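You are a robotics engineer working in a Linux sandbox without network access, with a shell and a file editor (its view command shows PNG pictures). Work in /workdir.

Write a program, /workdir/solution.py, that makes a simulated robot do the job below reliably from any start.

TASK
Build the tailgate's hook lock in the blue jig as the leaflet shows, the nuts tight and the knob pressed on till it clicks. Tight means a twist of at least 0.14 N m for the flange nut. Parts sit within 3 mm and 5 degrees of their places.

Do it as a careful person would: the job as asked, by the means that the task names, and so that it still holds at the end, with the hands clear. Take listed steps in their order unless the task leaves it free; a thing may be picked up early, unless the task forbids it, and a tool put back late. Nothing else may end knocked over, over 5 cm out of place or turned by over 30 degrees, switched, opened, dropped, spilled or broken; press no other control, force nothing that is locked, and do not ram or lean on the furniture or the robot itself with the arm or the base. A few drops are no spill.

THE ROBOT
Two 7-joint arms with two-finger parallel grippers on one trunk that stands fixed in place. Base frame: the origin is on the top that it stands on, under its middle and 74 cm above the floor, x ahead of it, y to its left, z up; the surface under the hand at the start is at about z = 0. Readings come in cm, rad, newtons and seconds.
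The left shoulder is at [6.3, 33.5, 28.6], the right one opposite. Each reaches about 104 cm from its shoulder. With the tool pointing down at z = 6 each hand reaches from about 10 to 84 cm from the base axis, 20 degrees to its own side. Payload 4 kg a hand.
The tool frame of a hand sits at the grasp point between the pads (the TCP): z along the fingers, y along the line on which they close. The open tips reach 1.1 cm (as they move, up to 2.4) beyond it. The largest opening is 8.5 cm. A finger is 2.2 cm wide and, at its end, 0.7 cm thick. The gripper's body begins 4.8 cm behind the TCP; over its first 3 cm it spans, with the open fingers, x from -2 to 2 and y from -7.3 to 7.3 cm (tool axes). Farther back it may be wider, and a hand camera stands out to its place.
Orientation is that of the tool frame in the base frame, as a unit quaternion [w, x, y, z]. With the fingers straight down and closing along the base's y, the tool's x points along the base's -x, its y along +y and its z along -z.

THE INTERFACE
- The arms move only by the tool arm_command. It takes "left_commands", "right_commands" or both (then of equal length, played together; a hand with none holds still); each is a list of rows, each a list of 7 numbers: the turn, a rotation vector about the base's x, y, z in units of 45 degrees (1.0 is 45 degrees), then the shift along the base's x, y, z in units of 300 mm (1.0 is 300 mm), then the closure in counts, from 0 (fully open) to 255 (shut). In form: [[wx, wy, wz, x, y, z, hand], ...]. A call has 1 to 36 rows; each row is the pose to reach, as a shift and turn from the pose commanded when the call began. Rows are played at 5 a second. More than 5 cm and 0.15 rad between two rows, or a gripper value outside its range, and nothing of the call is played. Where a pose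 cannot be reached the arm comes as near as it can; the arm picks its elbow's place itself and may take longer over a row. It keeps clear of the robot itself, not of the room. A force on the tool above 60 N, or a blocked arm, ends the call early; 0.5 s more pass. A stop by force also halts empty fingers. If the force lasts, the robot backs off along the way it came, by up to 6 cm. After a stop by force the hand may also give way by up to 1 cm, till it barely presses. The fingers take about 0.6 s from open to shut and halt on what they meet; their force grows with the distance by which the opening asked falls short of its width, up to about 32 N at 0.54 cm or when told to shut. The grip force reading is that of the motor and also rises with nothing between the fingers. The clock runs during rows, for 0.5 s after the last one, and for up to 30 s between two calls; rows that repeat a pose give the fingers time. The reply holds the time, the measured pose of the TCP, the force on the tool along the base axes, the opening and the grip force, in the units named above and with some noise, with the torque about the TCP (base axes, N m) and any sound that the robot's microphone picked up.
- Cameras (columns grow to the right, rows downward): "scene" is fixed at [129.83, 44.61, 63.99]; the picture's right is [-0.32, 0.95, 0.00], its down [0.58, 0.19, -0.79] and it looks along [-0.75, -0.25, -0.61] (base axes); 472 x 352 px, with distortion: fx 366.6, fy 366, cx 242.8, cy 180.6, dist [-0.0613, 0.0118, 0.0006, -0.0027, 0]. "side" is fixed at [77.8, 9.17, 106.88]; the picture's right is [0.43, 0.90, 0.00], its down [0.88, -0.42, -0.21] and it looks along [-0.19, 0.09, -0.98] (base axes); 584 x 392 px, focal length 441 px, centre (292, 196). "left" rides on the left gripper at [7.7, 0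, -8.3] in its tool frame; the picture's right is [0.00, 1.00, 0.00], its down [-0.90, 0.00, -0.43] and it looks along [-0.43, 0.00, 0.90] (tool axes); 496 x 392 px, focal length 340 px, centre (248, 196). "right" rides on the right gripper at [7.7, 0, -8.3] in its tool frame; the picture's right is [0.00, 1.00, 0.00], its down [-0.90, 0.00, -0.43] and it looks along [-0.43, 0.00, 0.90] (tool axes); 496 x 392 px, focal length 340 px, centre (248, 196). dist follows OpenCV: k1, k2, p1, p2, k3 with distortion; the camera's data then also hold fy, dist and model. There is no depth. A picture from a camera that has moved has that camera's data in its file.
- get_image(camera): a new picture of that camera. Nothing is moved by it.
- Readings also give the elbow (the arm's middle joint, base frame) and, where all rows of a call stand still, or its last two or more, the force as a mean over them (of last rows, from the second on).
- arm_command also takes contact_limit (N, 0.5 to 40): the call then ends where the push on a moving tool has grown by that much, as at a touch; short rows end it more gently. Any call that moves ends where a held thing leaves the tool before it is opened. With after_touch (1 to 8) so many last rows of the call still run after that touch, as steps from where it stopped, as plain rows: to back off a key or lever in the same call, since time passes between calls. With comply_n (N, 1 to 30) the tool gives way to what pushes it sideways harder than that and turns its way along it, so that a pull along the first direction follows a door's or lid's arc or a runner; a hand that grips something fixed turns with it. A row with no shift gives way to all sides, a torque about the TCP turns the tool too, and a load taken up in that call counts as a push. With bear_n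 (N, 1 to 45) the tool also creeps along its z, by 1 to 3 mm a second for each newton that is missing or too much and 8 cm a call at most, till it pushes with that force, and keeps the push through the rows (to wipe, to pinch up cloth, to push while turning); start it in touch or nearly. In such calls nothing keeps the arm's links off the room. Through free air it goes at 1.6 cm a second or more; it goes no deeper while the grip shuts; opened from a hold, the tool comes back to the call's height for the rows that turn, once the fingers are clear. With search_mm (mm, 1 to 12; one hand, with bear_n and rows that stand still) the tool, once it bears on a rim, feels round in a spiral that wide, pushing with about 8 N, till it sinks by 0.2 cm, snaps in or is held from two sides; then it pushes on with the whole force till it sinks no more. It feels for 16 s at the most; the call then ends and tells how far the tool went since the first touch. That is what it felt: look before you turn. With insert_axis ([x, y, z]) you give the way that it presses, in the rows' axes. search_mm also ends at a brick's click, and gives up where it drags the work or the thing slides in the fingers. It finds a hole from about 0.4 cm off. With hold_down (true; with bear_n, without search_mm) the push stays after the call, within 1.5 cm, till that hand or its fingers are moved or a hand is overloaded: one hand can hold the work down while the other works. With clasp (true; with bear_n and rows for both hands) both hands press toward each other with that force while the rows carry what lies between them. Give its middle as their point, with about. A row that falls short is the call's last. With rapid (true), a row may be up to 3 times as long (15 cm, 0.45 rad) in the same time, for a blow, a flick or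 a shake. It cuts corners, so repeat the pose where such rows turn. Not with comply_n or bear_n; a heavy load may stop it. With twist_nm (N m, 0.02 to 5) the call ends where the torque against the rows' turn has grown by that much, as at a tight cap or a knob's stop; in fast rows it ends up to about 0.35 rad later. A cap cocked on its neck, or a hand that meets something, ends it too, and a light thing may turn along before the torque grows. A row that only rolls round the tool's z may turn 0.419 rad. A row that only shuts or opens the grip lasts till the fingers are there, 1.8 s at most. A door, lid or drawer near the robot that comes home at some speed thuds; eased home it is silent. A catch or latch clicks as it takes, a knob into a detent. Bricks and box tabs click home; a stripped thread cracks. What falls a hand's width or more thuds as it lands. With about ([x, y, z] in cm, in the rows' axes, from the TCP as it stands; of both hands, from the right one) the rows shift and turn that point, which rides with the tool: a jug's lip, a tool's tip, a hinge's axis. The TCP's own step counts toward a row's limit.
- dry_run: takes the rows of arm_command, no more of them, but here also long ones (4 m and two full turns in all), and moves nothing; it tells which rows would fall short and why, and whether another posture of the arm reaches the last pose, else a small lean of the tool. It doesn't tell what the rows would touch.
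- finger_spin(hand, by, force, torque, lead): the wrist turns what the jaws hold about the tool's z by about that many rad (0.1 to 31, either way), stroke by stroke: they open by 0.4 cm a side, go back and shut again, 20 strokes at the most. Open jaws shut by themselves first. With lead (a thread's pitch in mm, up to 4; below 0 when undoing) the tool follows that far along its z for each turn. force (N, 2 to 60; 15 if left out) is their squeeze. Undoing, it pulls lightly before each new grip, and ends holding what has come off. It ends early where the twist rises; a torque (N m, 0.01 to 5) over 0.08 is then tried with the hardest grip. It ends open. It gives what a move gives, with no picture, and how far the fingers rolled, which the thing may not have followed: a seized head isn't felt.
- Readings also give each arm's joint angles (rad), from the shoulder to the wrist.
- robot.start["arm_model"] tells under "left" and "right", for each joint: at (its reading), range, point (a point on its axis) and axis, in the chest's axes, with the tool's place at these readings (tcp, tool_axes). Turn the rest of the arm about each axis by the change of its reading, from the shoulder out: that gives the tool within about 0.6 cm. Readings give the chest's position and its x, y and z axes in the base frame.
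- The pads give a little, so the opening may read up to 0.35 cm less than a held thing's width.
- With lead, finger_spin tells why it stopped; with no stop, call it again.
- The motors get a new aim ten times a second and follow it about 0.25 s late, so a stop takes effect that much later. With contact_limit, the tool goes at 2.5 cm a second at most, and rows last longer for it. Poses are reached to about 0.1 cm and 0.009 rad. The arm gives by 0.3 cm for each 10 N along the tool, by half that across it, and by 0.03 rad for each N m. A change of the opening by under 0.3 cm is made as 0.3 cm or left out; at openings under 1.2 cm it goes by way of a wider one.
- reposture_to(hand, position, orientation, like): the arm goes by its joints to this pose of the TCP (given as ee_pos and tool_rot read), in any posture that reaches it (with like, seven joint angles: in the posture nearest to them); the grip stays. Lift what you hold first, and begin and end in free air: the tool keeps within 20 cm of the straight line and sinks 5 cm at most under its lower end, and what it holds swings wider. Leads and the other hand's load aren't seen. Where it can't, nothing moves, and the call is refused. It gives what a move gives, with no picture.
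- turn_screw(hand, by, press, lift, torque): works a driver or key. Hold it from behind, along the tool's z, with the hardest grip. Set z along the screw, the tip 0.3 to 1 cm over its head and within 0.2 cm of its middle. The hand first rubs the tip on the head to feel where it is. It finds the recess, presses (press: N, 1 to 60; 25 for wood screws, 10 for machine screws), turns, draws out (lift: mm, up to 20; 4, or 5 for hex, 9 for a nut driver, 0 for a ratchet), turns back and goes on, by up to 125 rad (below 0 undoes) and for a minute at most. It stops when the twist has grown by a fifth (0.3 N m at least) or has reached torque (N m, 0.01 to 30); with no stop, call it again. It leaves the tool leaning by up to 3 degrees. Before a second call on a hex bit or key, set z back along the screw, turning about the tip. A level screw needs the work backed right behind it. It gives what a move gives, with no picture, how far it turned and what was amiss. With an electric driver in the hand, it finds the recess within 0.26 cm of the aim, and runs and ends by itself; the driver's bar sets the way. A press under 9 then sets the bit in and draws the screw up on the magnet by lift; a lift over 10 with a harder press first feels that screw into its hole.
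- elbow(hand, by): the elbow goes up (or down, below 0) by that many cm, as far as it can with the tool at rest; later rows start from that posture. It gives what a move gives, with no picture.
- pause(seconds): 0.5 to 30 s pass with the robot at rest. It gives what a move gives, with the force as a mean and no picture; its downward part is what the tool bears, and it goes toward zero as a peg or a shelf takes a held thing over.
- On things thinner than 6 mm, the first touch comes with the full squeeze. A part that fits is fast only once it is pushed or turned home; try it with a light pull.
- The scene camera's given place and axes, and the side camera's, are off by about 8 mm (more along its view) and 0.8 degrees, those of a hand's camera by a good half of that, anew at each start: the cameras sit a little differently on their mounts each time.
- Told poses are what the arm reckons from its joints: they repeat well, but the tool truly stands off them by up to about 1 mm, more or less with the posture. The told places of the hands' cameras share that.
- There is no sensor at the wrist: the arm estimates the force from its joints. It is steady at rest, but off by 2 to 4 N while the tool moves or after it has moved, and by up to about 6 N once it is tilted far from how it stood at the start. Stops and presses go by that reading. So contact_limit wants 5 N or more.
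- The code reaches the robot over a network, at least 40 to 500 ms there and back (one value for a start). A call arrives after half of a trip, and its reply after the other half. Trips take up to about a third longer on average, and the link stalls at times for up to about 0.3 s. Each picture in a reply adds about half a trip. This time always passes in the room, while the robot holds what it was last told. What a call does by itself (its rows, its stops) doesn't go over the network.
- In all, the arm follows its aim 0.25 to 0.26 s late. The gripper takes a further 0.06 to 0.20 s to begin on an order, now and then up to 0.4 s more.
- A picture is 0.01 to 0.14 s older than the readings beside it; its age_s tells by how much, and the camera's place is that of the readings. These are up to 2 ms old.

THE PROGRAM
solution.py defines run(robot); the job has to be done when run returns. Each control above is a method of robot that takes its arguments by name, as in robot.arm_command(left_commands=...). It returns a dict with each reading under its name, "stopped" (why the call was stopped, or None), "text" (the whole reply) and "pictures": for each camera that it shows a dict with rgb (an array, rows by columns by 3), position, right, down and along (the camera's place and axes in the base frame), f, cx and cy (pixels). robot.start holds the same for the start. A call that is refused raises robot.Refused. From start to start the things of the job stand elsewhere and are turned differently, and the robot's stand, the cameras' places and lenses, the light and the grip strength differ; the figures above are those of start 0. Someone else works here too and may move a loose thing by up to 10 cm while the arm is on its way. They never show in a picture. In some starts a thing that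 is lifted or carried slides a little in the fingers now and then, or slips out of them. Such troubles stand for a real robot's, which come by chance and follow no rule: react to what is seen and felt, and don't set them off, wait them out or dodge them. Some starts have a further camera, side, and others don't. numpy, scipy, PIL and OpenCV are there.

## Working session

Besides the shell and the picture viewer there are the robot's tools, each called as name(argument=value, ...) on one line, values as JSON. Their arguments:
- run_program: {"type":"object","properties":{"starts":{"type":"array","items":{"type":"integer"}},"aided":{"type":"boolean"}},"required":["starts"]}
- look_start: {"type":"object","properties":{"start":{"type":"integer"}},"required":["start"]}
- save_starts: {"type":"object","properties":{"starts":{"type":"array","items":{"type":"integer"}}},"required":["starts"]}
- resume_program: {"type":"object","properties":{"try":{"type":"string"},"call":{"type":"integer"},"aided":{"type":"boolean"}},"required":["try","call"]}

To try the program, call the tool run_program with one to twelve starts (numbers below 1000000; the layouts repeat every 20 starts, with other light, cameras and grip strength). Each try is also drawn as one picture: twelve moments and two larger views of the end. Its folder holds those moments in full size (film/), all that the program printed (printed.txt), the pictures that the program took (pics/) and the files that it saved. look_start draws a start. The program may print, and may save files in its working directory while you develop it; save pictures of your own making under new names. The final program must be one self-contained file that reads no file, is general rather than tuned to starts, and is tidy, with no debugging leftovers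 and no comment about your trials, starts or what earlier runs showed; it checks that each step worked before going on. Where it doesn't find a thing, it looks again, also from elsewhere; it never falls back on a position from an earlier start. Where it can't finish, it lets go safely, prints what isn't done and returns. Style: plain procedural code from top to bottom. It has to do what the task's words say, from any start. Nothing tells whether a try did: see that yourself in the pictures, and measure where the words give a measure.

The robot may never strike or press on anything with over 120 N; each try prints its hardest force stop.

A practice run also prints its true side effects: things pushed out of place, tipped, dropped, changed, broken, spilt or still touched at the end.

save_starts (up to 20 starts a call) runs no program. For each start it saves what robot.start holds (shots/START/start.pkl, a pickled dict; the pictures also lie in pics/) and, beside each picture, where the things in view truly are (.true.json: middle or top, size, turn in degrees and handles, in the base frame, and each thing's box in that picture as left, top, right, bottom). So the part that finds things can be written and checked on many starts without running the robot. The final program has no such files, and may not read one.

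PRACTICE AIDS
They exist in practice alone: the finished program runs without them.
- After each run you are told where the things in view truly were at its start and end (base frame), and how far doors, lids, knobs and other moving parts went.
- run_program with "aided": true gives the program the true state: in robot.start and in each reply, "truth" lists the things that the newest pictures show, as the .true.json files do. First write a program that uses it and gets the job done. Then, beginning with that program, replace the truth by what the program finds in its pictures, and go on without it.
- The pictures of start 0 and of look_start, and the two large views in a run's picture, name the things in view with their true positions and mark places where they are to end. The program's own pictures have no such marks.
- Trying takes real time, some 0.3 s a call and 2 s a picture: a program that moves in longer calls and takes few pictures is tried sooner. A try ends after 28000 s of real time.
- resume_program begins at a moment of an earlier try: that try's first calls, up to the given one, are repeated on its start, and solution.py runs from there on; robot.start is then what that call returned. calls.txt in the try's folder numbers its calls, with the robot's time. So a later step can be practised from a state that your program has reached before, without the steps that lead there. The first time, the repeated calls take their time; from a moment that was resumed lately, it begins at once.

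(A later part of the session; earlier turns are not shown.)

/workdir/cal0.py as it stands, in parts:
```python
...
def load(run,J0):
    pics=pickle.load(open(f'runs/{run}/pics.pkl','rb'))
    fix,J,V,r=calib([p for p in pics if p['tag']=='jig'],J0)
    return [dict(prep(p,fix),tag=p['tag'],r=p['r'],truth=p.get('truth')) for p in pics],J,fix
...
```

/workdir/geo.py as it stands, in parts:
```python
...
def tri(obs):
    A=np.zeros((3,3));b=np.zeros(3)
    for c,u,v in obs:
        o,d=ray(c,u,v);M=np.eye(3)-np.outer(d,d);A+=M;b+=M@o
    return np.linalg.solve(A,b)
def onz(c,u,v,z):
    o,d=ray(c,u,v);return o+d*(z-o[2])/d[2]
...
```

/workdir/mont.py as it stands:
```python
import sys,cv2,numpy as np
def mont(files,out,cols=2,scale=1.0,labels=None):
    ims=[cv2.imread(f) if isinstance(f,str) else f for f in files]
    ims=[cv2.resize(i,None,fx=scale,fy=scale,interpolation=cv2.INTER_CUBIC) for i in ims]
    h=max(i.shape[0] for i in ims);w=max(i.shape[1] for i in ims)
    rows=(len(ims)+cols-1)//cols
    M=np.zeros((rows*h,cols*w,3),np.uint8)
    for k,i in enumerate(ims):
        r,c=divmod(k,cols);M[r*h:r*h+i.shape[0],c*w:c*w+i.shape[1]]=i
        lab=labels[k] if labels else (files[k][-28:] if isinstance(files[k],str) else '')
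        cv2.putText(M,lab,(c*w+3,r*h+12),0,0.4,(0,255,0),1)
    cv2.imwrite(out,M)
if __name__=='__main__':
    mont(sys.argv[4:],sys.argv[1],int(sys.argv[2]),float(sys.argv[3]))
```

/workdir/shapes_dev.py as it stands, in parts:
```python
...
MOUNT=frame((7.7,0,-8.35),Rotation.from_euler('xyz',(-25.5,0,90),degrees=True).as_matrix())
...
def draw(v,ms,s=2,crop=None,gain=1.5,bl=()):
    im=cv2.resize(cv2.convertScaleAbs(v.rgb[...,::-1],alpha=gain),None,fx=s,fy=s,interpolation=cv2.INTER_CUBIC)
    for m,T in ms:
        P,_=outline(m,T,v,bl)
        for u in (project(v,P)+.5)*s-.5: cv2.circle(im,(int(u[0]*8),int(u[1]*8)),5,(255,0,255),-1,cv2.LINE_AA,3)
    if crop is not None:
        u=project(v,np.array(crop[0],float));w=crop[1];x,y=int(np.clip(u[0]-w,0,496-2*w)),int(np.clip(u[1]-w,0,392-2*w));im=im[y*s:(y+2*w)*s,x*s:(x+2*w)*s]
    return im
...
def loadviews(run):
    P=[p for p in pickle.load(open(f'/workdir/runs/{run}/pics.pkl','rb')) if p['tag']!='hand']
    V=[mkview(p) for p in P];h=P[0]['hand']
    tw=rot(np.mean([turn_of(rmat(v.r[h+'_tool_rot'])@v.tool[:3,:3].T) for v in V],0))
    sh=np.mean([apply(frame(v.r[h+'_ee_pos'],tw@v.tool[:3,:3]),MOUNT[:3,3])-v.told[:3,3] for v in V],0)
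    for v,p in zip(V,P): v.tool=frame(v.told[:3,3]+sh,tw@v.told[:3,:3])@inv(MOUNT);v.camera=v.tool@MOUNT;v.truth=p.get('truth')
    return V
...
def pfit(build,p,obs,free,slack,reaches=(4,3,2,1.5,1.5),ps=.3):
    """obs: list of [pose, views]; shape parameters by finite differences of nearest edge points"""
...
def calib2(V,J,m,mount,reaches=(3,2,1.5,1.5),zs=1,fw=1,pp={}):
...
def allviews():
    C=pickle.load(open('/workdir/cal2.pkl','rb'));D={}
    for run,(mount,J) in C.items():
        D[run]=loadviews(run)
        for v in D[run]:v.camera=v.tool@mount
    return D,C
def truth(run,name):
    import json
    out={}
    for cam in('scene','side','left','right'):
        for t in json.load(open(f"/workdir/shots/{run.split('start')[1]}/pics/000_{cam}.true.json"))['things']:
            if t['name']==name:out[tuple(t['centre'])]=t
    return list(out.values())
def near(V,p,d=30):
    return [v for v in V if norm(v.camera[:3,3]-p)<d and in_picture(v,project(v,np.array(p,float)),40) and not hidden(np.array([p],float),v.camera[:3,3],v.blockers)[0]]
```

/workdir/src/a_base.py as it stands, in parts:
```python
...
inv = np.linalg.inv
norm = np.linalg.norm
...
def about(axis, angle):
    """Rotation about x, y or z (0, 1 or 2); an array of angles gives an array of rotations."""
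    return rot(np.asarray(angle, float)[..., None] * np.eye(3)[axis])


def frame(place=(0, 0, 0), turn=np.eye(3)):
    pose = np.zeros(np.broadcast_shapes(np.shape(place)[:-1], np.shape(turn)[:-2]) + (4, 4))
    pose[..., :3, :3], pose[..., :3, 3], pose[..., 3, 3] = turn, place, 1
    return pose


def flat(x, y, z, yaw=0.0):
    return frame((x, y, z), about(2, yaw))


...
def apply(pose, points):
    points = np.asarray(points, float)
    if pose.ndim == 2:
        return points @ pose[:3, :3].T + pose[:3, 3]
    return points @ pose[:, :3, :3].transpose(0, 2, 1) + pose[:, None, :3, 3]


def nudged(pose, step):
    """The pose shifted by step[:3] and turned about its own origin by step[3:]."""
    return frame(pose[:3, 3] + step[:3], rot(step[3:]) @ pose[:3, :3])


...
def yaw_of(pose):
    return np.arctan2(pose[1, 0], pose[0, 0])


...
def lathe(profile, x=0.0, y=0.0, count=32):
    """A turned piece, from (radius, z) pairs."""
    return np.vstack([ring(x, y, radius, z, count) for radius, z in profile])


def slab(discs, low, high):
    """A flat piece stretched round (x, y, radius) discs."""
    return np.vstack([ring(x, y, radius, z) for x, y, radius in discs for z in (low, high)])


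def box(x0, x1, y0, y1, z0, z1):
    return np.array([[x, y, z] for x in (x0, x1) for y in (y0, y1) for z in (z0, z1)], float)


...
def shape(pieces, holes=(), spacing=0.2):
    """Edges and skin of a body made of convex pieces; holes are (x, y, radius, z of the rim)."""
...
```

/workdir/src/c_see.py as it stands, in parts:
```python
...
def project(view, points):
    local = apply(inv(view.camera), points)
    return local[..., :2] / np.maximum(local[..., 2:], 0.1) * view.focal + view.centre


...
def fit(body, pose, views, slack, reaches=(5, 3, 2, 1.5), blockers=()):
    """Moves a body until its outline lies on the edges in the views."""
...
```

View /workdir/v/a.png

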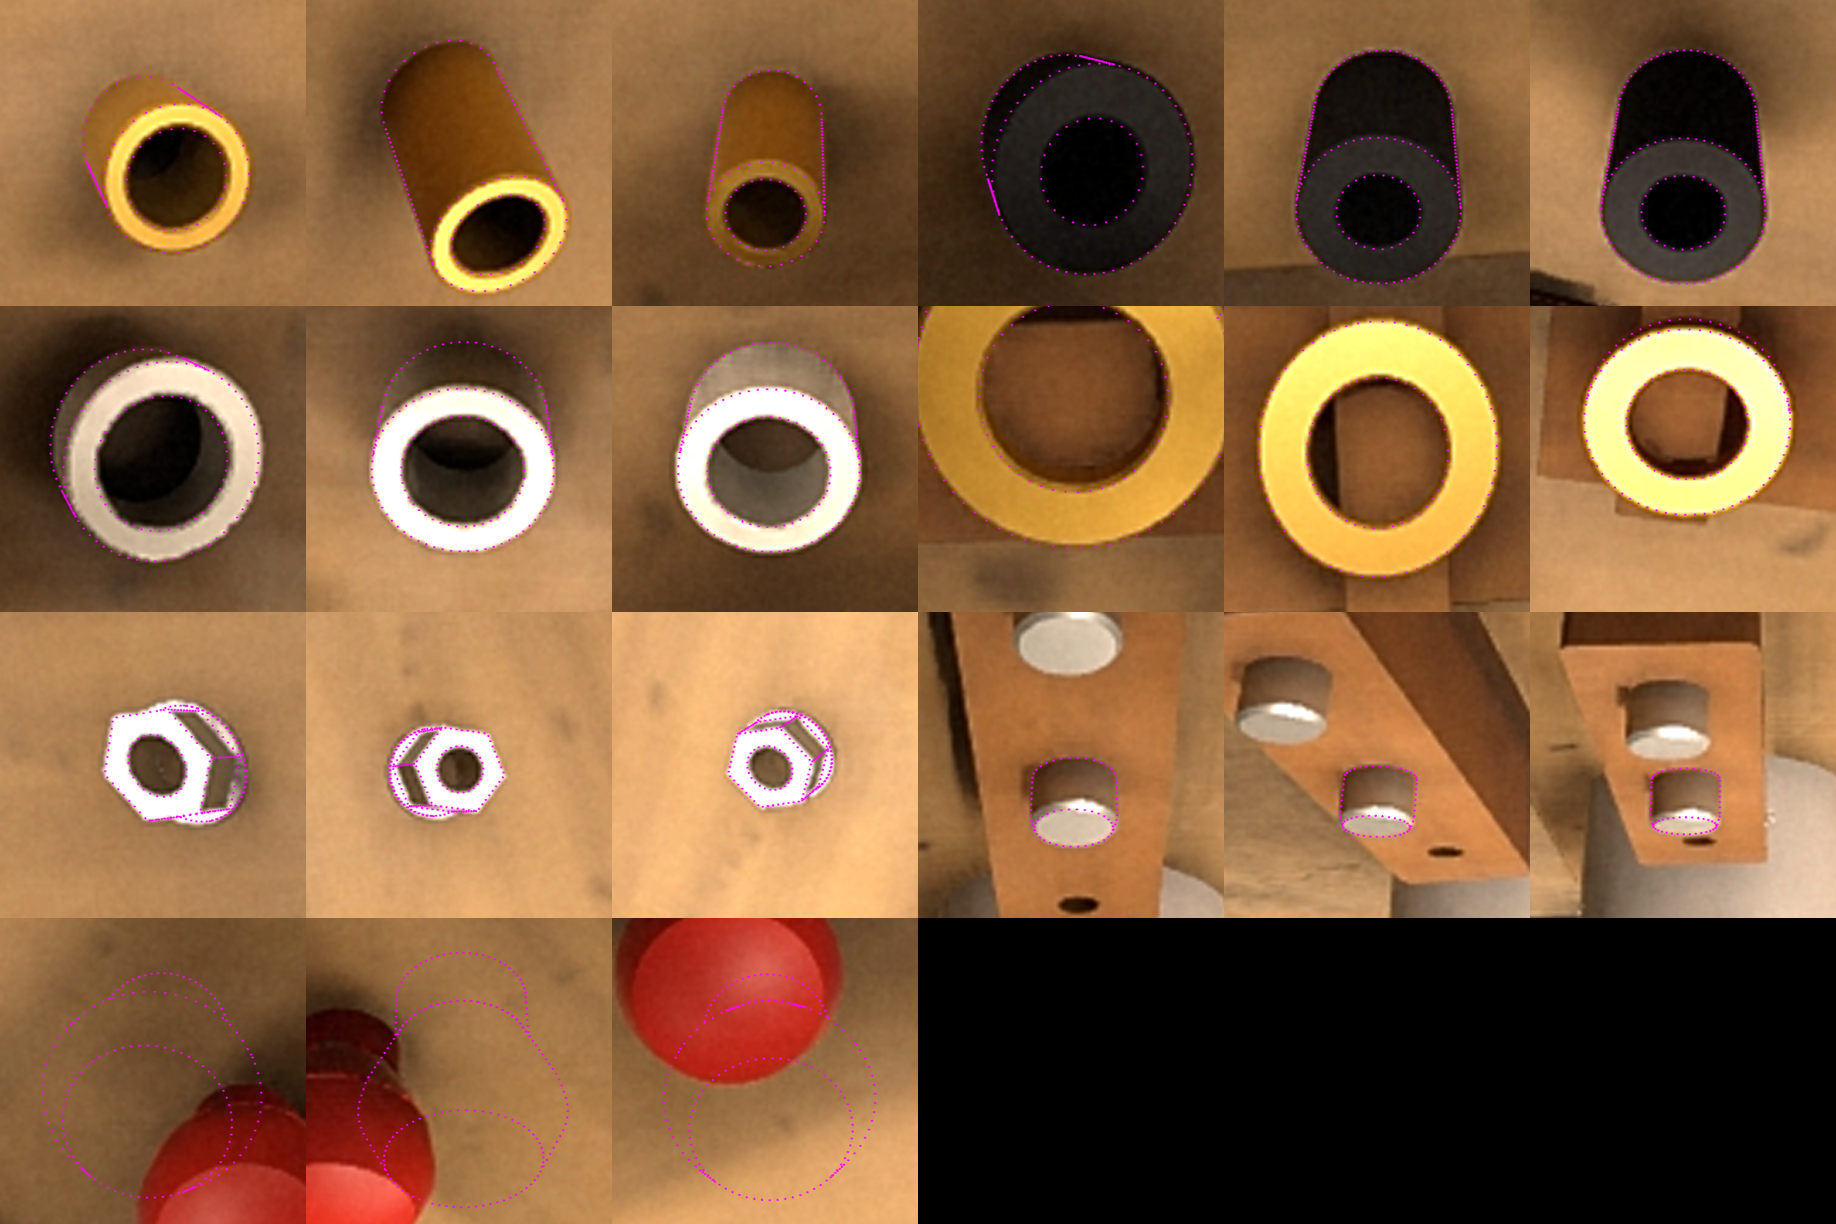

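```bash
cd /workdir; cat > t.py <<'E'
from shapes_dev import *
import geo
C=pickle.load(open('cal2.pkl','rb'));m=pickle.load(open('jig.pkl','rb'))
run='005_start15';mount,J=C[run];mount=nudged(MOUNT,np.array([.28,-.06,-.03,-.0068,.0045,.0018]));J=flat(50.094,15.764,.05,3.1396)
C[run]=calib2([v for v in loadviews(run) if v.tag=='jig'],J,m,mount,fw=.2)[:2];print(yaw_of(C[run][1]));pickle.dump(C,open('cal2.pkl','wb'))
D,C=allviews();ims=[]
def knob(p):return shape([lathe([(p.r0,0),(p.r0,p.z0)]),lathe([(p.r0,p.z0),(p.r1,p.z1),(p.r2,p.z2),(p.r3,p.z3),(p.r4,p.z4)])],[],.12)
W=[v for v in D['006_start5'] if v.tag=='knob'];obs=[]
for v in W:
    y,x=np.nonzero((v.image[...,0]>2.5*v.image[...,1])&(v.image[...,0]>40));o=v.camera[:3,3];d=v.camera[:3,:3]@np.r_[(np.array([x.mean(),y.mean()])-v.centre)/v.focal,1];obs.append(o+d*(2.1-o[2])/d[2])
c=np.mean(obs,0);print(c);W=near(D['006_start5'],c,32)
p=dict(r0=.85,z0=1.,r1=1.3,z1=1.9,r2=1.4,z2=2.5,r3=1.1,z3=3.1,r4=.3,z4=3.3);m=knob(SimpleNamespace(**p));T=fit(m,flat(c[0],c[1],-.03),W,[1,1,.01,1e-5,1e-5,1e-5],(8,6,3,2))
obs=[[T,W]];p,m=pfit(knob,p,obs,list(p),[1,1,.003,1e-5,1e-5,1e-5],(5,4,3,2,1.5));T=obs[0][0]
W=sorted(W,key=lambda v:norm(v.camera[:3,3]-T[:3,3]));ims+=[draw(v,[(m,T)],4,(T[:3,3]+[0,0,1.5],55)) for v in W[:4]]
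def bar(p):return shape([slab([(-p.d,0,p.r),(p.d,0,p.r)],0,p.h)],[(s*p.d,0,p.ri,p.h) for s in(1,-1)],.15)
def lever(p):return shape([slab([(0,0,p.r),(p.tx,p.ty,p.tr)],0,p.h),slab([(0,0,p.w),(p.ex,0,p.w)],0,p.h),lathe([(p.pr,.9),(p.pr,p.ph),(p.pr2,p.ph2)],p.px)],[(0,0,p.ri,p.h),(p.tx,p.ty,p.ti,p.h),(p.sx,0,p.si,p.h)],.15)
def hook(p):
    pts=[(0,0)]+[(getattr(p,f'x{i}'),getattr(p,f'y{i}')) for i in range(1,7)]
    return shape([slab([(0,0,p.r),(p.tx,p.ty,p.tr)],0,p.h)]+[slab([(*a,p.w),(*b,p.w)],0,p.h) for a,b in zip(pts,pts[1:])],[(0,0,p.ri,p.h),(p.tx,p.ty,p.ti,p.h)],.15)
def back(p):return shape([box(p.x0,p.x1,p.y0,p.y1,0,p.h),box(p.x0,p.x1,p.fy,p.y1,.1,p.fh)]+[lathe([(p.r,.1),(p.r,p.sh),(p.r2,p.sh2)],x,y) for x,y in((-p.d,0),(p.d,0),(p.mx,p.my))],[(p.sx,0,p.si,p.h)],.2)
def cover(p):return shape([slab([(x,y,p.r) for x in(p.x0+p.r,p.x1-p.r) for y in(p.y0+p.r,p.y1-p.r)],0,p.h),box(p.t0,p.t1,p.ty0,p.ty1,0,p.th)],[(-p.d,0,p.ri,p.h),(p.d,0,p.ri,p.h),(p.mx,p.my,p.ri,p.h),(p.sx,0,p.si,p.h)],.2)
for name,b,p,off in(('link bar',bar,dict(d=3.4,r=1,h=.8,ri=.43),(0,0)),('lock lever',lever,dict(r=1.7,tx=-.8,ty=-3.2,tr=1.1,h=1,w=1,ex=8,pr=.45,ph=2.6,pr2=.35,ph2=2.8,px=8,ri=.85,ti=.43,sx=3.1,si=.44),(-3.55,1.3)),
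  ('lock hook',hook,dict(r=1.7,tx=.8,ty=-3.2,tr=1.1,h=1,w=1,ri=.85,ti=.43,x1=-3,y1=1.3,x2=-6.6,y2=1.85,x3=-7.6,y3=1.6,x4=-8.35,y4=.85,x5=-8.55,y5=0,x6=-8.35,y6=-.9),(3.8,.75)),
  ('back plate',back,dict(x0=-6.95,x1=8.65,y0=-4.7,y1=4.6,h=.3,fy=4.3,fh=3.2,r=.45,sh=5.2,r2=.35,sh2=5.5,d=4.2,mx=0,my=2.6,sx=7.3,si=.44),(-.85,.05)),
  ('cover plate',cover,dict(x0=-6,x1=8.7,y0=-4.55,y1=3.9,r=.6,h=.25,t0=-2.3,t1=2.6,ty0=-4.8,ty1=-4.5,th=2.4,d=4.2,mx=0,my=2.6,ri=.52,sx=7.3,si=.44),(-1.35,.4))):
    obs=[];m=b(SimpleNamespace(**p))
    for run,V in D.items():
        for t in truth(run,name)[:1]:
            W=near(V,[*t['centre'][:2],1],36)
            if len(W)<2:continue
            T0=flat(*t['centre'][:2],C[run][1][2,3],np.radians(t['yaw']));T=fit(m,T0@flat(*off,0),W,[1,1,.01,1e-5,1e-5,.5],(8,6,4,3,2));obs.append([T,W])
            print(name,run,(inv(T0)@T)[:2,3].round(2),round(yaw_of(inv(T0)@T),3),len(W))
    p,m=pfit(b,p,obs,list(p),[1,1,.003,1e-5,1e-5,.5])
    T,W=max(obs,key=lambda o:len(o[1]));c=apply(T,m.corners.mean(0));W=sorted(W,key=lambda v:norm(project(v,c)-v.centre))
    if b is not bar:ims+=[cv2.resize(draw(v,[(m,T)],2,(c,150 if b in(back,cover) else 110),1.2),(440,440)) for v in W[:2]]
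mont(ims,'v/a.png',4,1)
E
time python3 t.py
```

```text
3.1311913586842137
[30.57749672 17.17608077  2.1       ]
rms 0.43 {'r0': 0.87, 'z0': 0.861, 'r1': 1.392, 'z1': 1.876, 'r2': 1.493, 'z2': 2.598, 'r3': 1.207, 'z3': 3.329, 'r4': 0.3, 'z4': 3.3}
link bar 004_start0 [-0.03 -0.07] 0.006 3
link bar 006_start5 [-0.02  0.02] 0.001 4
rms 0.42 {'d': 3.412, 'r': 1.018, 'h': 0.81, 'ri': 0.431}
lock lever 005_start12 [-3.36  1.32] -0.001 3
rms 0.43 {'r': 1.711, 'tx': -0.818, 'ty': -3.195, 'tr': 1.118, 'h': 0.99, 'w': 1.003, 'ex': 8.016, 'pr': 0.494, 'ph': 2.373, 'pr2': 0.382, 'ph2': 2.805, 'px': 7.991, 'ri': 0.844, 'ti': 0.436, 'sx': 3.096, 'si': 0.448}
lock hook 005_start15 [3.84 0.77] -0.019 3
rms 0.49 {'r': 1.724, 'tx': 0.811, 'ty': -3.2, 'tr': 1.117, 'h': 1.028, 'w': 0.972, 'ri': 0.821, 'ti': 0.41, 'x1': -2.847, 'y1': 1.246, 'x2': -6.748, 'y2': 1.87, 'x3': -7.566, 'y3': 1.653, 'x4': -8.28, 'y4': 0.934, 'x5': -8.514, 'y5': -0.007, 'x6': -8.277, 'y6': -0.94}
back plate 005_start12 [-0.97  0.16] 0.004 3
rms 0.45 {'x0': -7.046, 'x1': 8.628, 'y0': -4.793, 'y1': 4.515, 'h': 0.25, 'fy': 4.282, 'fh': 2.828, 'r': 0.491, 'sh': 5.094, 'r2': 0.398, 'sh2': 5.45, 'd': 4.219, 'mx': -0.001, 'my': 2.601, 'sx': 7.318, 'si': 0.447}
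cover plate 005_start15 [-1.37  0.63] -0.017 3
rms 0.4 {'x0': -6.054, 'x1': 8.652, 'y0': -4.535, 'y1': 3.93, 'r': 0.65, 'h': 0.261, 't0': -2.46, 't1': 2.534, 'ty0': -4.783, 'ty1': -4.593, 'th': 2.23, 'd': 4.222, 'mx': 0.001, 'my': 2.612, 'ri': 0.526, 'sx': 7.334, 'si': 0.445}
real	0m14.537s
user	0m18.752s
sys	0m0.268s
```

View /workdir/v/a.png

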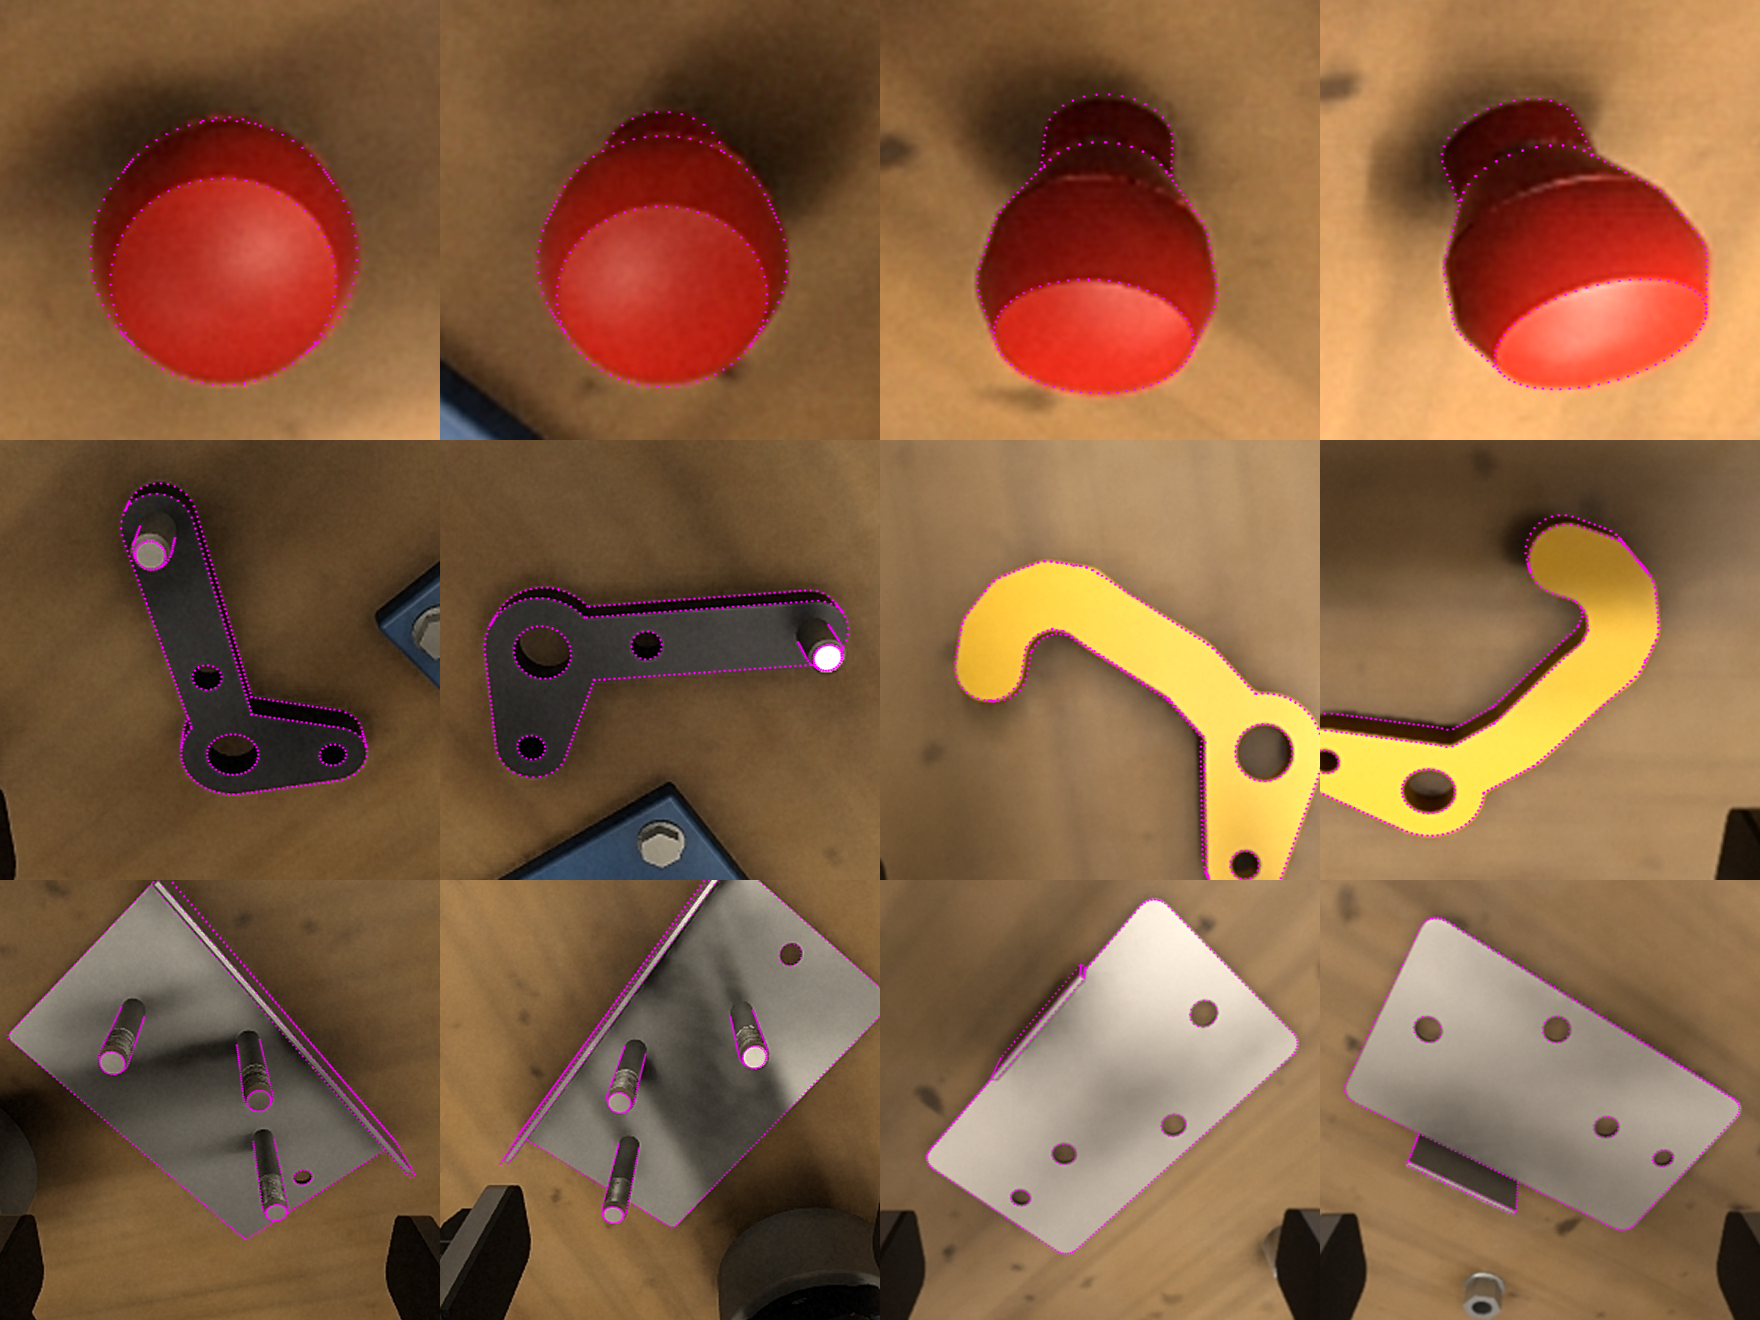

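```bash
cd /workdir; cat > t.py <<'E'
from shapes_dev import *
D,C=allviews();ims=[]
def spin(p):return shape([lathe([(p.r0,0),(p.r1,p.z1),(p.r1,p.z2)]),lathe([(p.r2,p.z2),(p.r2,p.z3)]),lathe([(p.r3,p.z3),(p.r4,p.z4),(p.r4,p.z5),(p.r5,5.8)])],[],.12)
p=dict(r0=.2,r1=.38,z1=.3,z2=3.7,r2=.75,z3=4.7,r3=.75,r4=1.1,z4=5.1,z5=5.5,r5=.8);m=spin(SimpleNamespace(**p));obs=[]
for run,V in D.items():
    for t in truth(run,'safety pin')[:1]:
        W=near(V,t['centre'],36);print(run,t,len(W))
        if len(W)<2:continue
        pts=[]
        for v in W:
            u=project(v,np.array(t['centre'],float));y,x=np.nonzero((v.image[...,1]>1.3*v.image[...,0])&(v.image[...,1]>1.3*v.image[...,2]));k=np.hypot(x-u[0],y-u[1])<80;o=v.camera[:3,3];d=v.camera[:3,:3]@np.r_[(np.array([x[k].mean(),y[k].mean()])-v.centre)/v.focal,1];pts.append(o+d*(1.1-o[2])/d[2])
        d=np.nanmean(pts,0)-t['centre'];az=np.arctan2(d[1],d[0]);R=about(2,az)@about(1,np.radians(t['tilt']));T=frame(np.array(t['centre'])+[0,0,C[run][1][2,3]]-2.9*R[:,2],R)
        T=fit(m,T,W,[1,1,1,.2,.2,.2],(8,6,4,3,2));obs.append([T,W])
p,m=pfit(spin,p,obs,list(p),[1,1,1,.1,.1,.1],(5,4,3,2,1.5))
for T,W in obs:
    print(T[:3,2:].T.round(2));c=apply(T,[0,0,3]);W=sorted(W,key=lambda v:norm(v.camera[:3,3]-c));ims+=[draw(v,[(m,T)],3,(c,70)) for v in W[:2]]
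def block(p):return shape([box(-p.L,p.L,-p.W,p.W,0,p.H)],[(x,0,.43,p.H) for x in(-p.d,0,p.d)],.3)
def stand(p):return shape([box(-p.L,p.L,-p.W,p.W,0,p.H)]+[box(s*3-p.a,s*3+p.a,-p.b,p.b,0.05,1.2) for s in(1,-1)],[],.3)
for b,p,ps in((block,dict(L=8.2,W=1.6,H=4.2,d=5.5),{'006_start5':(22,33,0),'005_start15':(22,33,0),'005_start12':(78,-33,0)}),(stand,dict(L=4.5,W=1.8,H=.2,a=.7,b=1.8),{'006_start5':(48.1,31.4,0),'004_start0':(48,31.5,.0)})):
    obs=[];m=b(SimpleNamespace(**p))
    for run,x in ps.items():
        W=near(D[run],[x[0],x[1],2],40);T=fit(m,flat(x[0],x[1],C[run][1][2,3],x[2]),W,[1,1,.01,1e-5,1e-5,.5],(12,8,6,4,3,2));obs.append([T,W]);print(T[:2,3].round(2),yaw_of(T),len(W))
    p,m=pfit(b,p,obs,list(p),[1,1,.003,1e-5,1e-5,.5],(8,6,4,3,2))
    T,W=obs[0];c=T[:3,3];W=sorted(W,key=lambda v:norm(project(v,c)-v.centre));ims+=[cv2.resize(draw(v,[(m,T)],2,(c,130)),(420,420)) for v in W[:2]]
mont(ims,'v/a.png',4,1)
E
time python3 t.py
```

```text
004_start0 {'name': 'safety pin', 'centre': [12.4, 20.2, 0.8], 'size': [2.2, 2.2, 5.8], 'yaw': 0.0, 'tilt': 81, 'foot_top_z': [-0.9, 2.5]} 0
005_start12 {'name': 'safety pin', 'centre': [65.2, -30.2, 0.8], 'size': [2.2, 2.2, 5.8], 'yaw': -153.0, 'tilt': 81, 'foot_top_z': [-0.9, 2.5], 'box': [310, 243, 353, 265]} 7
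005_start15 {'name': 'safety pin', 'centre': [30.6, 27.6, 0.8], 'size': [2.2, 2.2, 5.8], 'yaw': -102.0, 'tilt': 81, 'foot_top_z': [-0.9, 2.5], 'box': [467, 6, 496, 67]} 3
006_start5 {'name': 'safety pin', 'centre': [15.0, 12.9, 0.8], 'size': [2.2, 2.2, 5.8], 'yaw': 139.0, 'tilt': 81, 'foot_top_z': [-0.9, 2.5]} 0
rms 0.61 {'r0': 0.182, 'r1': 0.284, 'z1': 0.445, 'z2': 3.8, 'r2': 0.693, 'z3': 4.793, 'r3': 1.087, 'r4': 1.095, 'z4': 5.123, 'z5': 5.601, 'r5': 0.882}
[[ -0.47   0.87   0.14]
 [ 66.64 -32.7    0.68]]
[[-0.95  0.23  0.19]
 [33.4  26.89  0.23]]
[21.78 32.85] -0.0014079265972508955 6
[21.94 32.86] -0.009762437271904548 3
[ 78.27 -32.84] -0.009601232307129635 3
rms 0.58 {'L': 7.896, 'W': 1.806, 'H': 4.234, 'd': 5.652}
[48.03 31.39] -0.004966276850230372 8
[48.02 31.32] 0.00045599645113390515 8
rms 0.57 {'L': 4.308, 'W': 1.994, 'H': 0.304, 'a': 0.69, 'b': 2.0}
real	0m3.605s
user	0m4.316s
sys	0m0.228s
```

View /workdir/v/a.png

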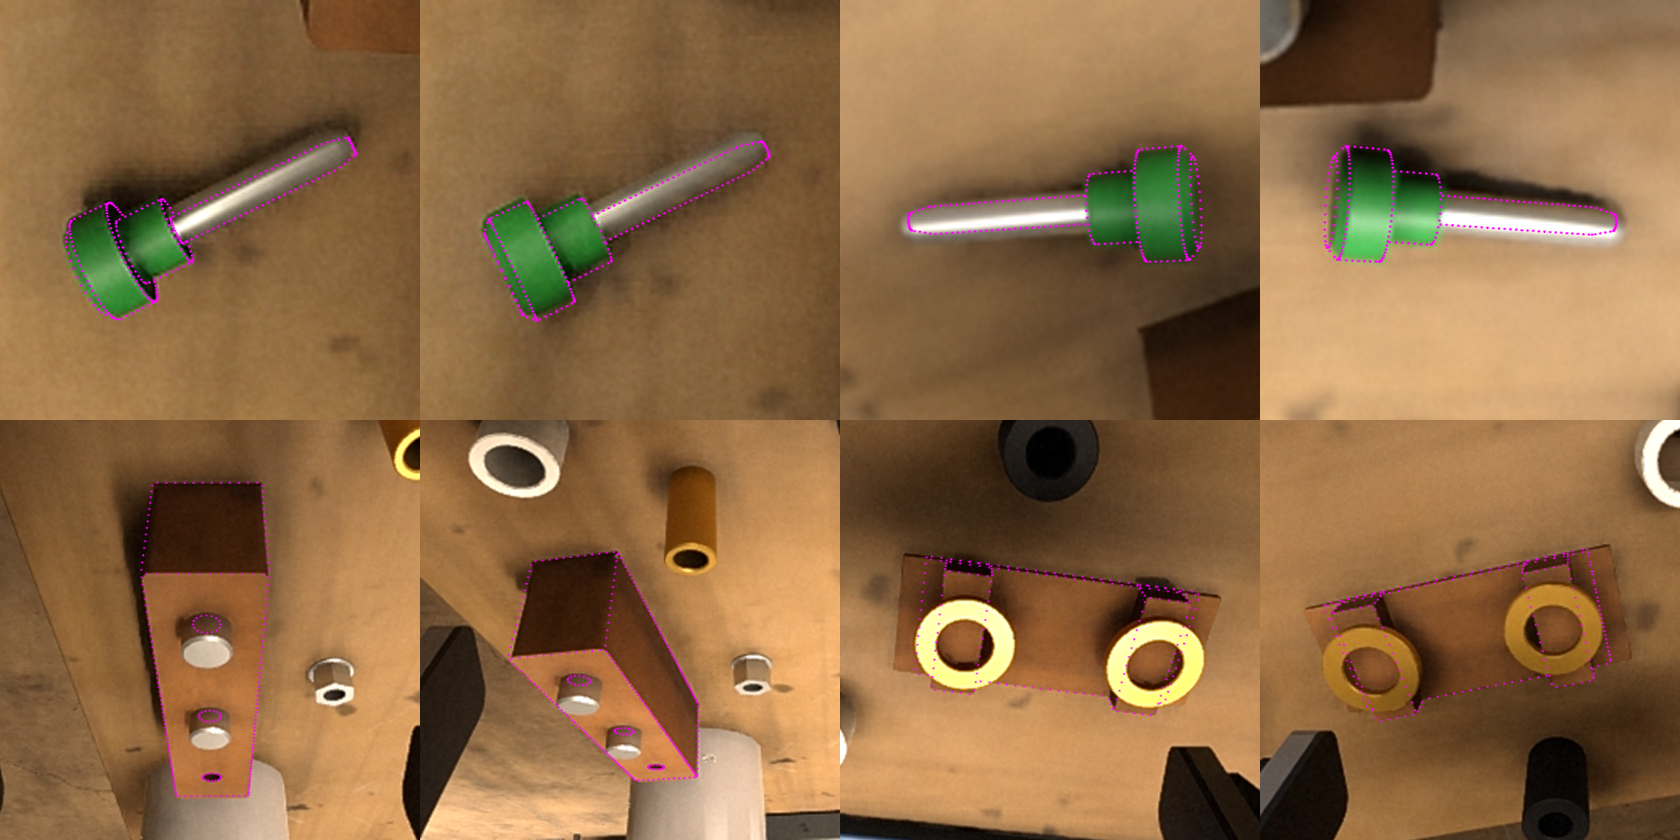

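```bash
cd /workdir; cat > src/b_parts.py <<'E'


# ---------------------------------------------------------------- The parts and their places

STUDS = [(-4.2, 0.0), (4.2, 0.0), (0.0, 2.6)]  # for the hook, the lever and the buffer
TAILS = [(-3.4, -3.2), (3.4, -3.2)]
PIN_HOLE = (7.3, 0.0)
NEST = flat(0, 0.15, 1.0)  # the back plate in the jig


def tube(outer, inner, height):
    return shape([lathe([(outer, 0), (outer, height)])], [(0, 0, inner, height)], 0.15)


def jig_shape():
    blocks = [box(x - 1.46, x + 1.46, y - 0.29, y + 0.29, 0.9, 1.5) for x in (-4.55, 5.5) for y in (-5.09, 5.09)]
    stops = [box(-7.73, -7.16, -3.39, -1.15, 0.9, 1.5), box(8.77, 9.34, -4.09, -2.15, 0.9, 1.5)]
    striker = [lathe([(2.7, 0.9), (2.7, 1.68)], -10.8, 0.15), lathe([(0.8, 1.4), (0.8, 3.1), (0.56, 3.6)], -10.8, 0.15)]
    fork = [box(9.65, 13, -1.62, 1.92, 0.9, 1.68), box(9.73, 10.83, 1.35, 1.85, 1.4, 2.31),
            box(9.73, 10.83, -1.55, -1.05, 1.4, 2.31)]
    bolts = [lathe([(0.83, 0.9), (0.83, 1.23)], x, y) for x in (-13.73, 13.73) for y in (-5.56, 5.56)]
    return shape([box(-15, 15, -6.8, 6.8, 0, 1)] + blocks + stops + striker + fork + bolts, spacing=0.3)


def hook_shape():
    spine = [(0, 0), (-2.87, 1.25), (-6.7, 1.87), (-7.57, 1.64), (-8.27, 0.94), (-8.5, 0), (-8.27, -0.94)]
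    arm = [slab([(*a, 0.98), (*b, 0.98)], 0, 1) for a, b in zip(spine, spine[1:])]
    return shape([slab([(0, 0, 1.71), (0.8, -3.2, 1.11)], 0, 1)] + arm, [(0, 0, 0.84, 1), (0.8, -3.2, 0.43, 1)])


def lever_shape():
    pieces = [slab([(0, 0, 1.71), (-0.8, -3.2, 1.11)], 0, 1), slab([(0, 0, 1), (8, 0, 1)], 0, 1),
              lathe([(0.5, 0.9), (0.5, 2.4), (0.38, 2.8)], 8, 0)]
    return shape(pieces, [(0, 0, 0.84, 1), (-0.8, -3.2, 0.43, 1), (3.1, 0, 0.45, 1)])


def back_shape():
    studs = [lathe([(0.49, 0.1), (0.49, 5.15), (0.39, 5.48)], x, y) for x, y in STUDS]
    return shape([box(-7.02, 8.62, -4.8, 4.5, 0, 0.25), box(-7.02, 8.62, 4.26, 4.5, 0.1, 2.83)] + studs,
                 [(*PIN_HOLE, 0.45, 0.25)], 0.25)


def cover_shape():
    sheet = slab([(x, y, 0.65) for x in (-5.38, 7.98) for y in (-3.87, 3.27)], 0, 0.25)
    return shape([sheet, box(-2.5, 2.5, -4.78, -4.54, 0, 2.35)],
                 [(x, y, 0.53, 0.25) for x, y in STUDS] + [(*PIN_HOLE, 0.45, 0.25)], 0.25)


def make_shapes():
    return {
        "jig": jig_shape(),
        "leaflet": shape([np.array([[x, y + d, z] for x in (-21, 21) for y, z in ((0, 0.1), (14.9, 28.9)) for d in (0, 0.2)])], spacing=0.8),
        "pin block": shape([box(-8.1, 8.1, -1.8, 1.8, 0, 4.2)], spacing=0.4),
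        "washer stand": shape([box(-5, 5, -2, 2, 0, 0.3)] + [box(x - 0.7, x + 0.7, -2, 2, 0.1, 1.2) for x in (-3, 3)], spacing=0.3),
        "back plate": back_shape(),
        "buffer": tube(1.09, 0.55, 3.3),
        "bush": tube(0.79, 0.53, 3.3),
        "washer": tube(1.48, 0.86, 0.4),
        "lever": lever_shape(),
        "hook": hook_shape(),
        "link bar": shape([slab([(-3.4, 0, 1.01), (3.4, 0, 1.01)], 0, 0.8)], [(x, 0, 0.43, 0.8) for x in (-3.4, 3.4)]),
        "link pin": shape([lathe([(0.79, 1.7), (0.79, 2.55), (0.7, 2.7)]), lathe([(0.28, 0), (0.39, 0.3), (0.39, 1.75)])], spacing=0.15),
        "collar": tube(1.25, 0.85, 1.8),
        "cover plate": cover_shape(),
        "nut": shape([lathe([(1.08, 0), (1.08, 0.2)]), lathe([(0.98, 0.1), (0.98, 1.4)], count=6)], [(0, 0, 0.5, 1.4)], 0.15),
        "safety pin": shape([lathe([(0.24, 0), (0.38, 0.45), (0.38, 3.85)]), lathe([(0.7, 3.8), (0.7, 4.85)]),
                             lathe([(1.1, 4.8), (1.1, 5.6), (0.88, 5.8)])], spacing=0.15),
        "knob": shape([lathe([(0.87, 0), (0.87, 0.9)]), lathe([(0.87, 0.86), (1.39, 1.88), (1.5, 2.6), (1.2, 3.3)])], spacing=0.15),
    }
E
cat > t.py <<'E'
from shapes_dev import *
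exec(open('src/b_parts.py').read());SH=make_shapes()
import matplotlib
E
python3 t.py; cat > t.py <<'E'
from shapes_dev import *
exec(open('src/b_parts.py').read());SH=make_shapes()
def fixedview(p):
    K=np.array([[p['f'],0,p['cx']-.5],[0,p.get('fy',p['f']),p['cy']-.5],[0,0,1]]);K2=K.copy();K2[1,1]=p['f']
    rgb=cv2.undistort(p['rgb'],K,np.array(p.get('dist',[0]*5),float),None,K2)
    return SimpleNamespace(camera=frame(p['position'],np.c_[p['right'],p['down'],p['along']]),focal=p['f'],centre=K[:2,2],rgb=rgb,image=cv2.GaussianBlur(rgb.astype(np.float32),(0,0),.6),blockers=[])
import json,glob
V=[]
for f in sorted(glob.glob('runs/002_start0/pics/*_left.png'))[1:]:
    j=json.load(open(f[:-3]+'json'));j['rgb']=cv2.imread(f)[...,::-1].copy();V.append(fixedview(j))
st=pickle.load(open('shots/0/start.pkl','rb'));V+=[fixedview(st['pictures'][k]) for k in('scene','side')]
def leaf(p):return shape([np.array([[x,y+d,z] for x in(-p.L,p.L) for y,z in((0,p.z0),(p.y,p.z)) for d in(0,.1)])],spacing=.8)
p=dict(L=21,z0=.1,y=14.8,z=29);m=leaf(SimpleNamespace(**p));T=fit(m,flat(49,-1,0,np.pi),V,[3,3,.01,1e-5,1e-5,.5],(15,10,6,4))
obs=[[T,V]];p,m=pfit(leaf,p,obs,['L','y','z'],[1,1,.003,1e-5,1e-5,.5],(15,10,6,4,3),3);T=obs[0][0];print(T[:3,3],yaw_of(T))
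mont([draw(V[k],[(m,T)],1,gain=1.2) for k in(0,3,8,11,12,13)],'v/a.png',3,1)
E
python3 t.py
```

```text
rms 0.69 {'L': 21.302, 'y': 14.803, 'z': 27.357}
[ 4.87285873e+01 -2.33013405e+00 -4.01334263e-03] -3.1101722692197336Traceback (most recent call last):
  File "/workdir/t.py", line 3, in <module>
    import matplotlib
ModuleNotFoundError: No module named 'matplotlib'
```

View /workdir/v/a.png

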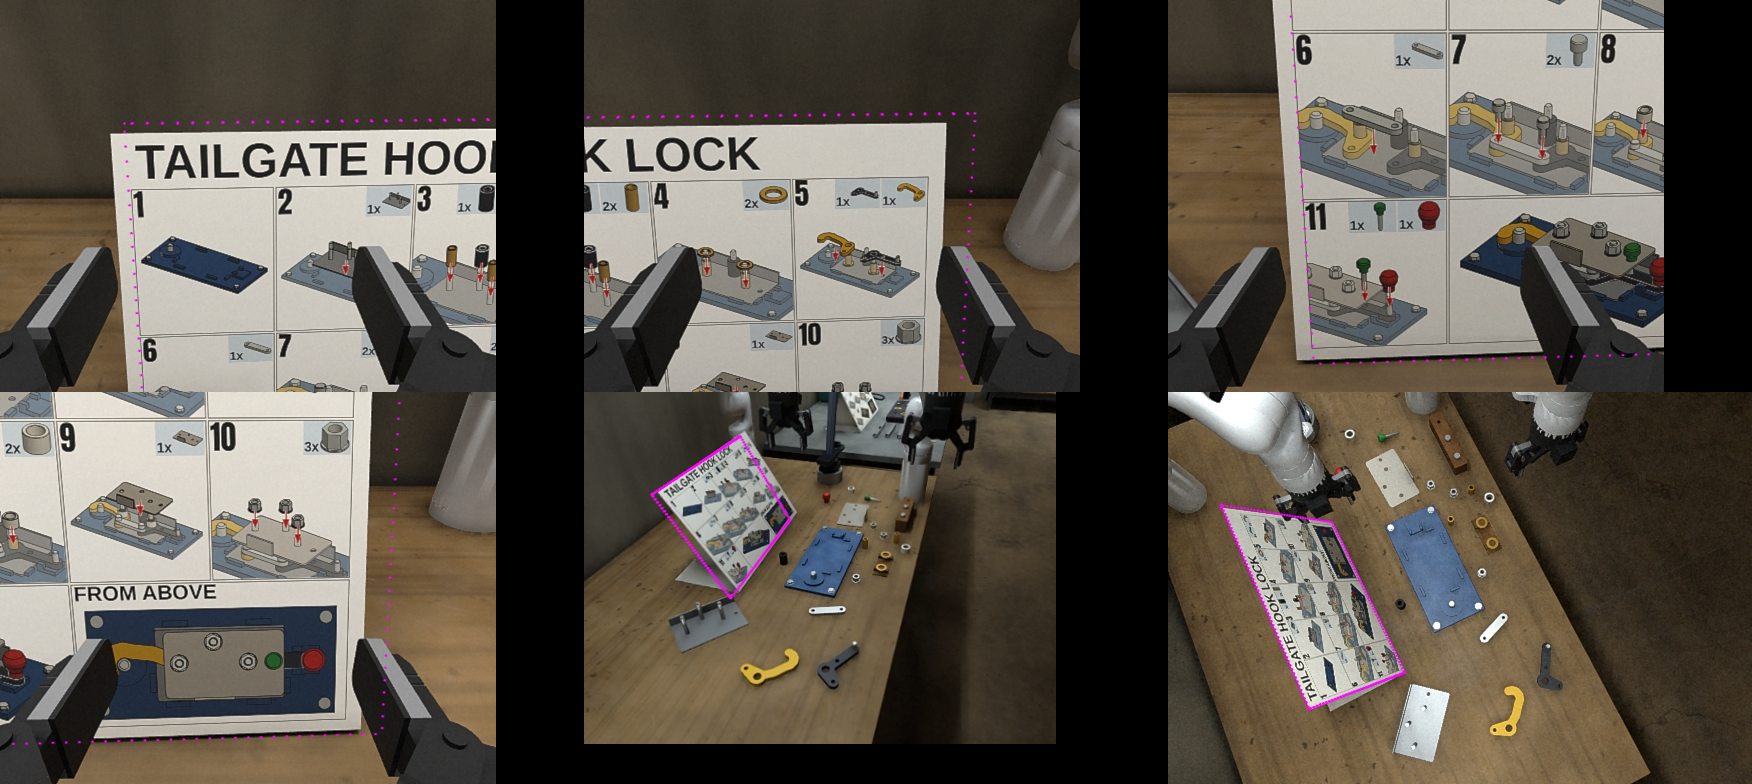

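```bash
cd /workdir; cat > t2.py <<'E'
import json,glob,pickle,numpy as np
from geo import *
H=[json.load(open(f)) for f in sorted(glob.glob('runs/002_start0/pics/*_left.json'))[1:]]
st=pickle.load(open('shots/0/start.pkl','rb'));sd,sc=st['pictures']['side'],st['pictures']['scene']
print(tri([(H[0],110,133),(sd,140,317),(sc,68,101)]),tri([(H[3],362,123),(sd,54,114),(sc,163,41)]))
print(tri([(H[8],129,359),(sd,236,280),(sc,151,201)]),onz(H[8],129,359,.2),onz(H[11],361,338,.2))
E
python3 t2.py
```

```text
[ 70.7533559  -16.31366084  27.70023661] [ 29.31699323 -15.97763892  28.77765528]
[70.01878738 -0.92400714  2.15241763] [71.06749139 -1.91163896  0.2       ] [28.73003293 -3.19414225  0.2       ]
```

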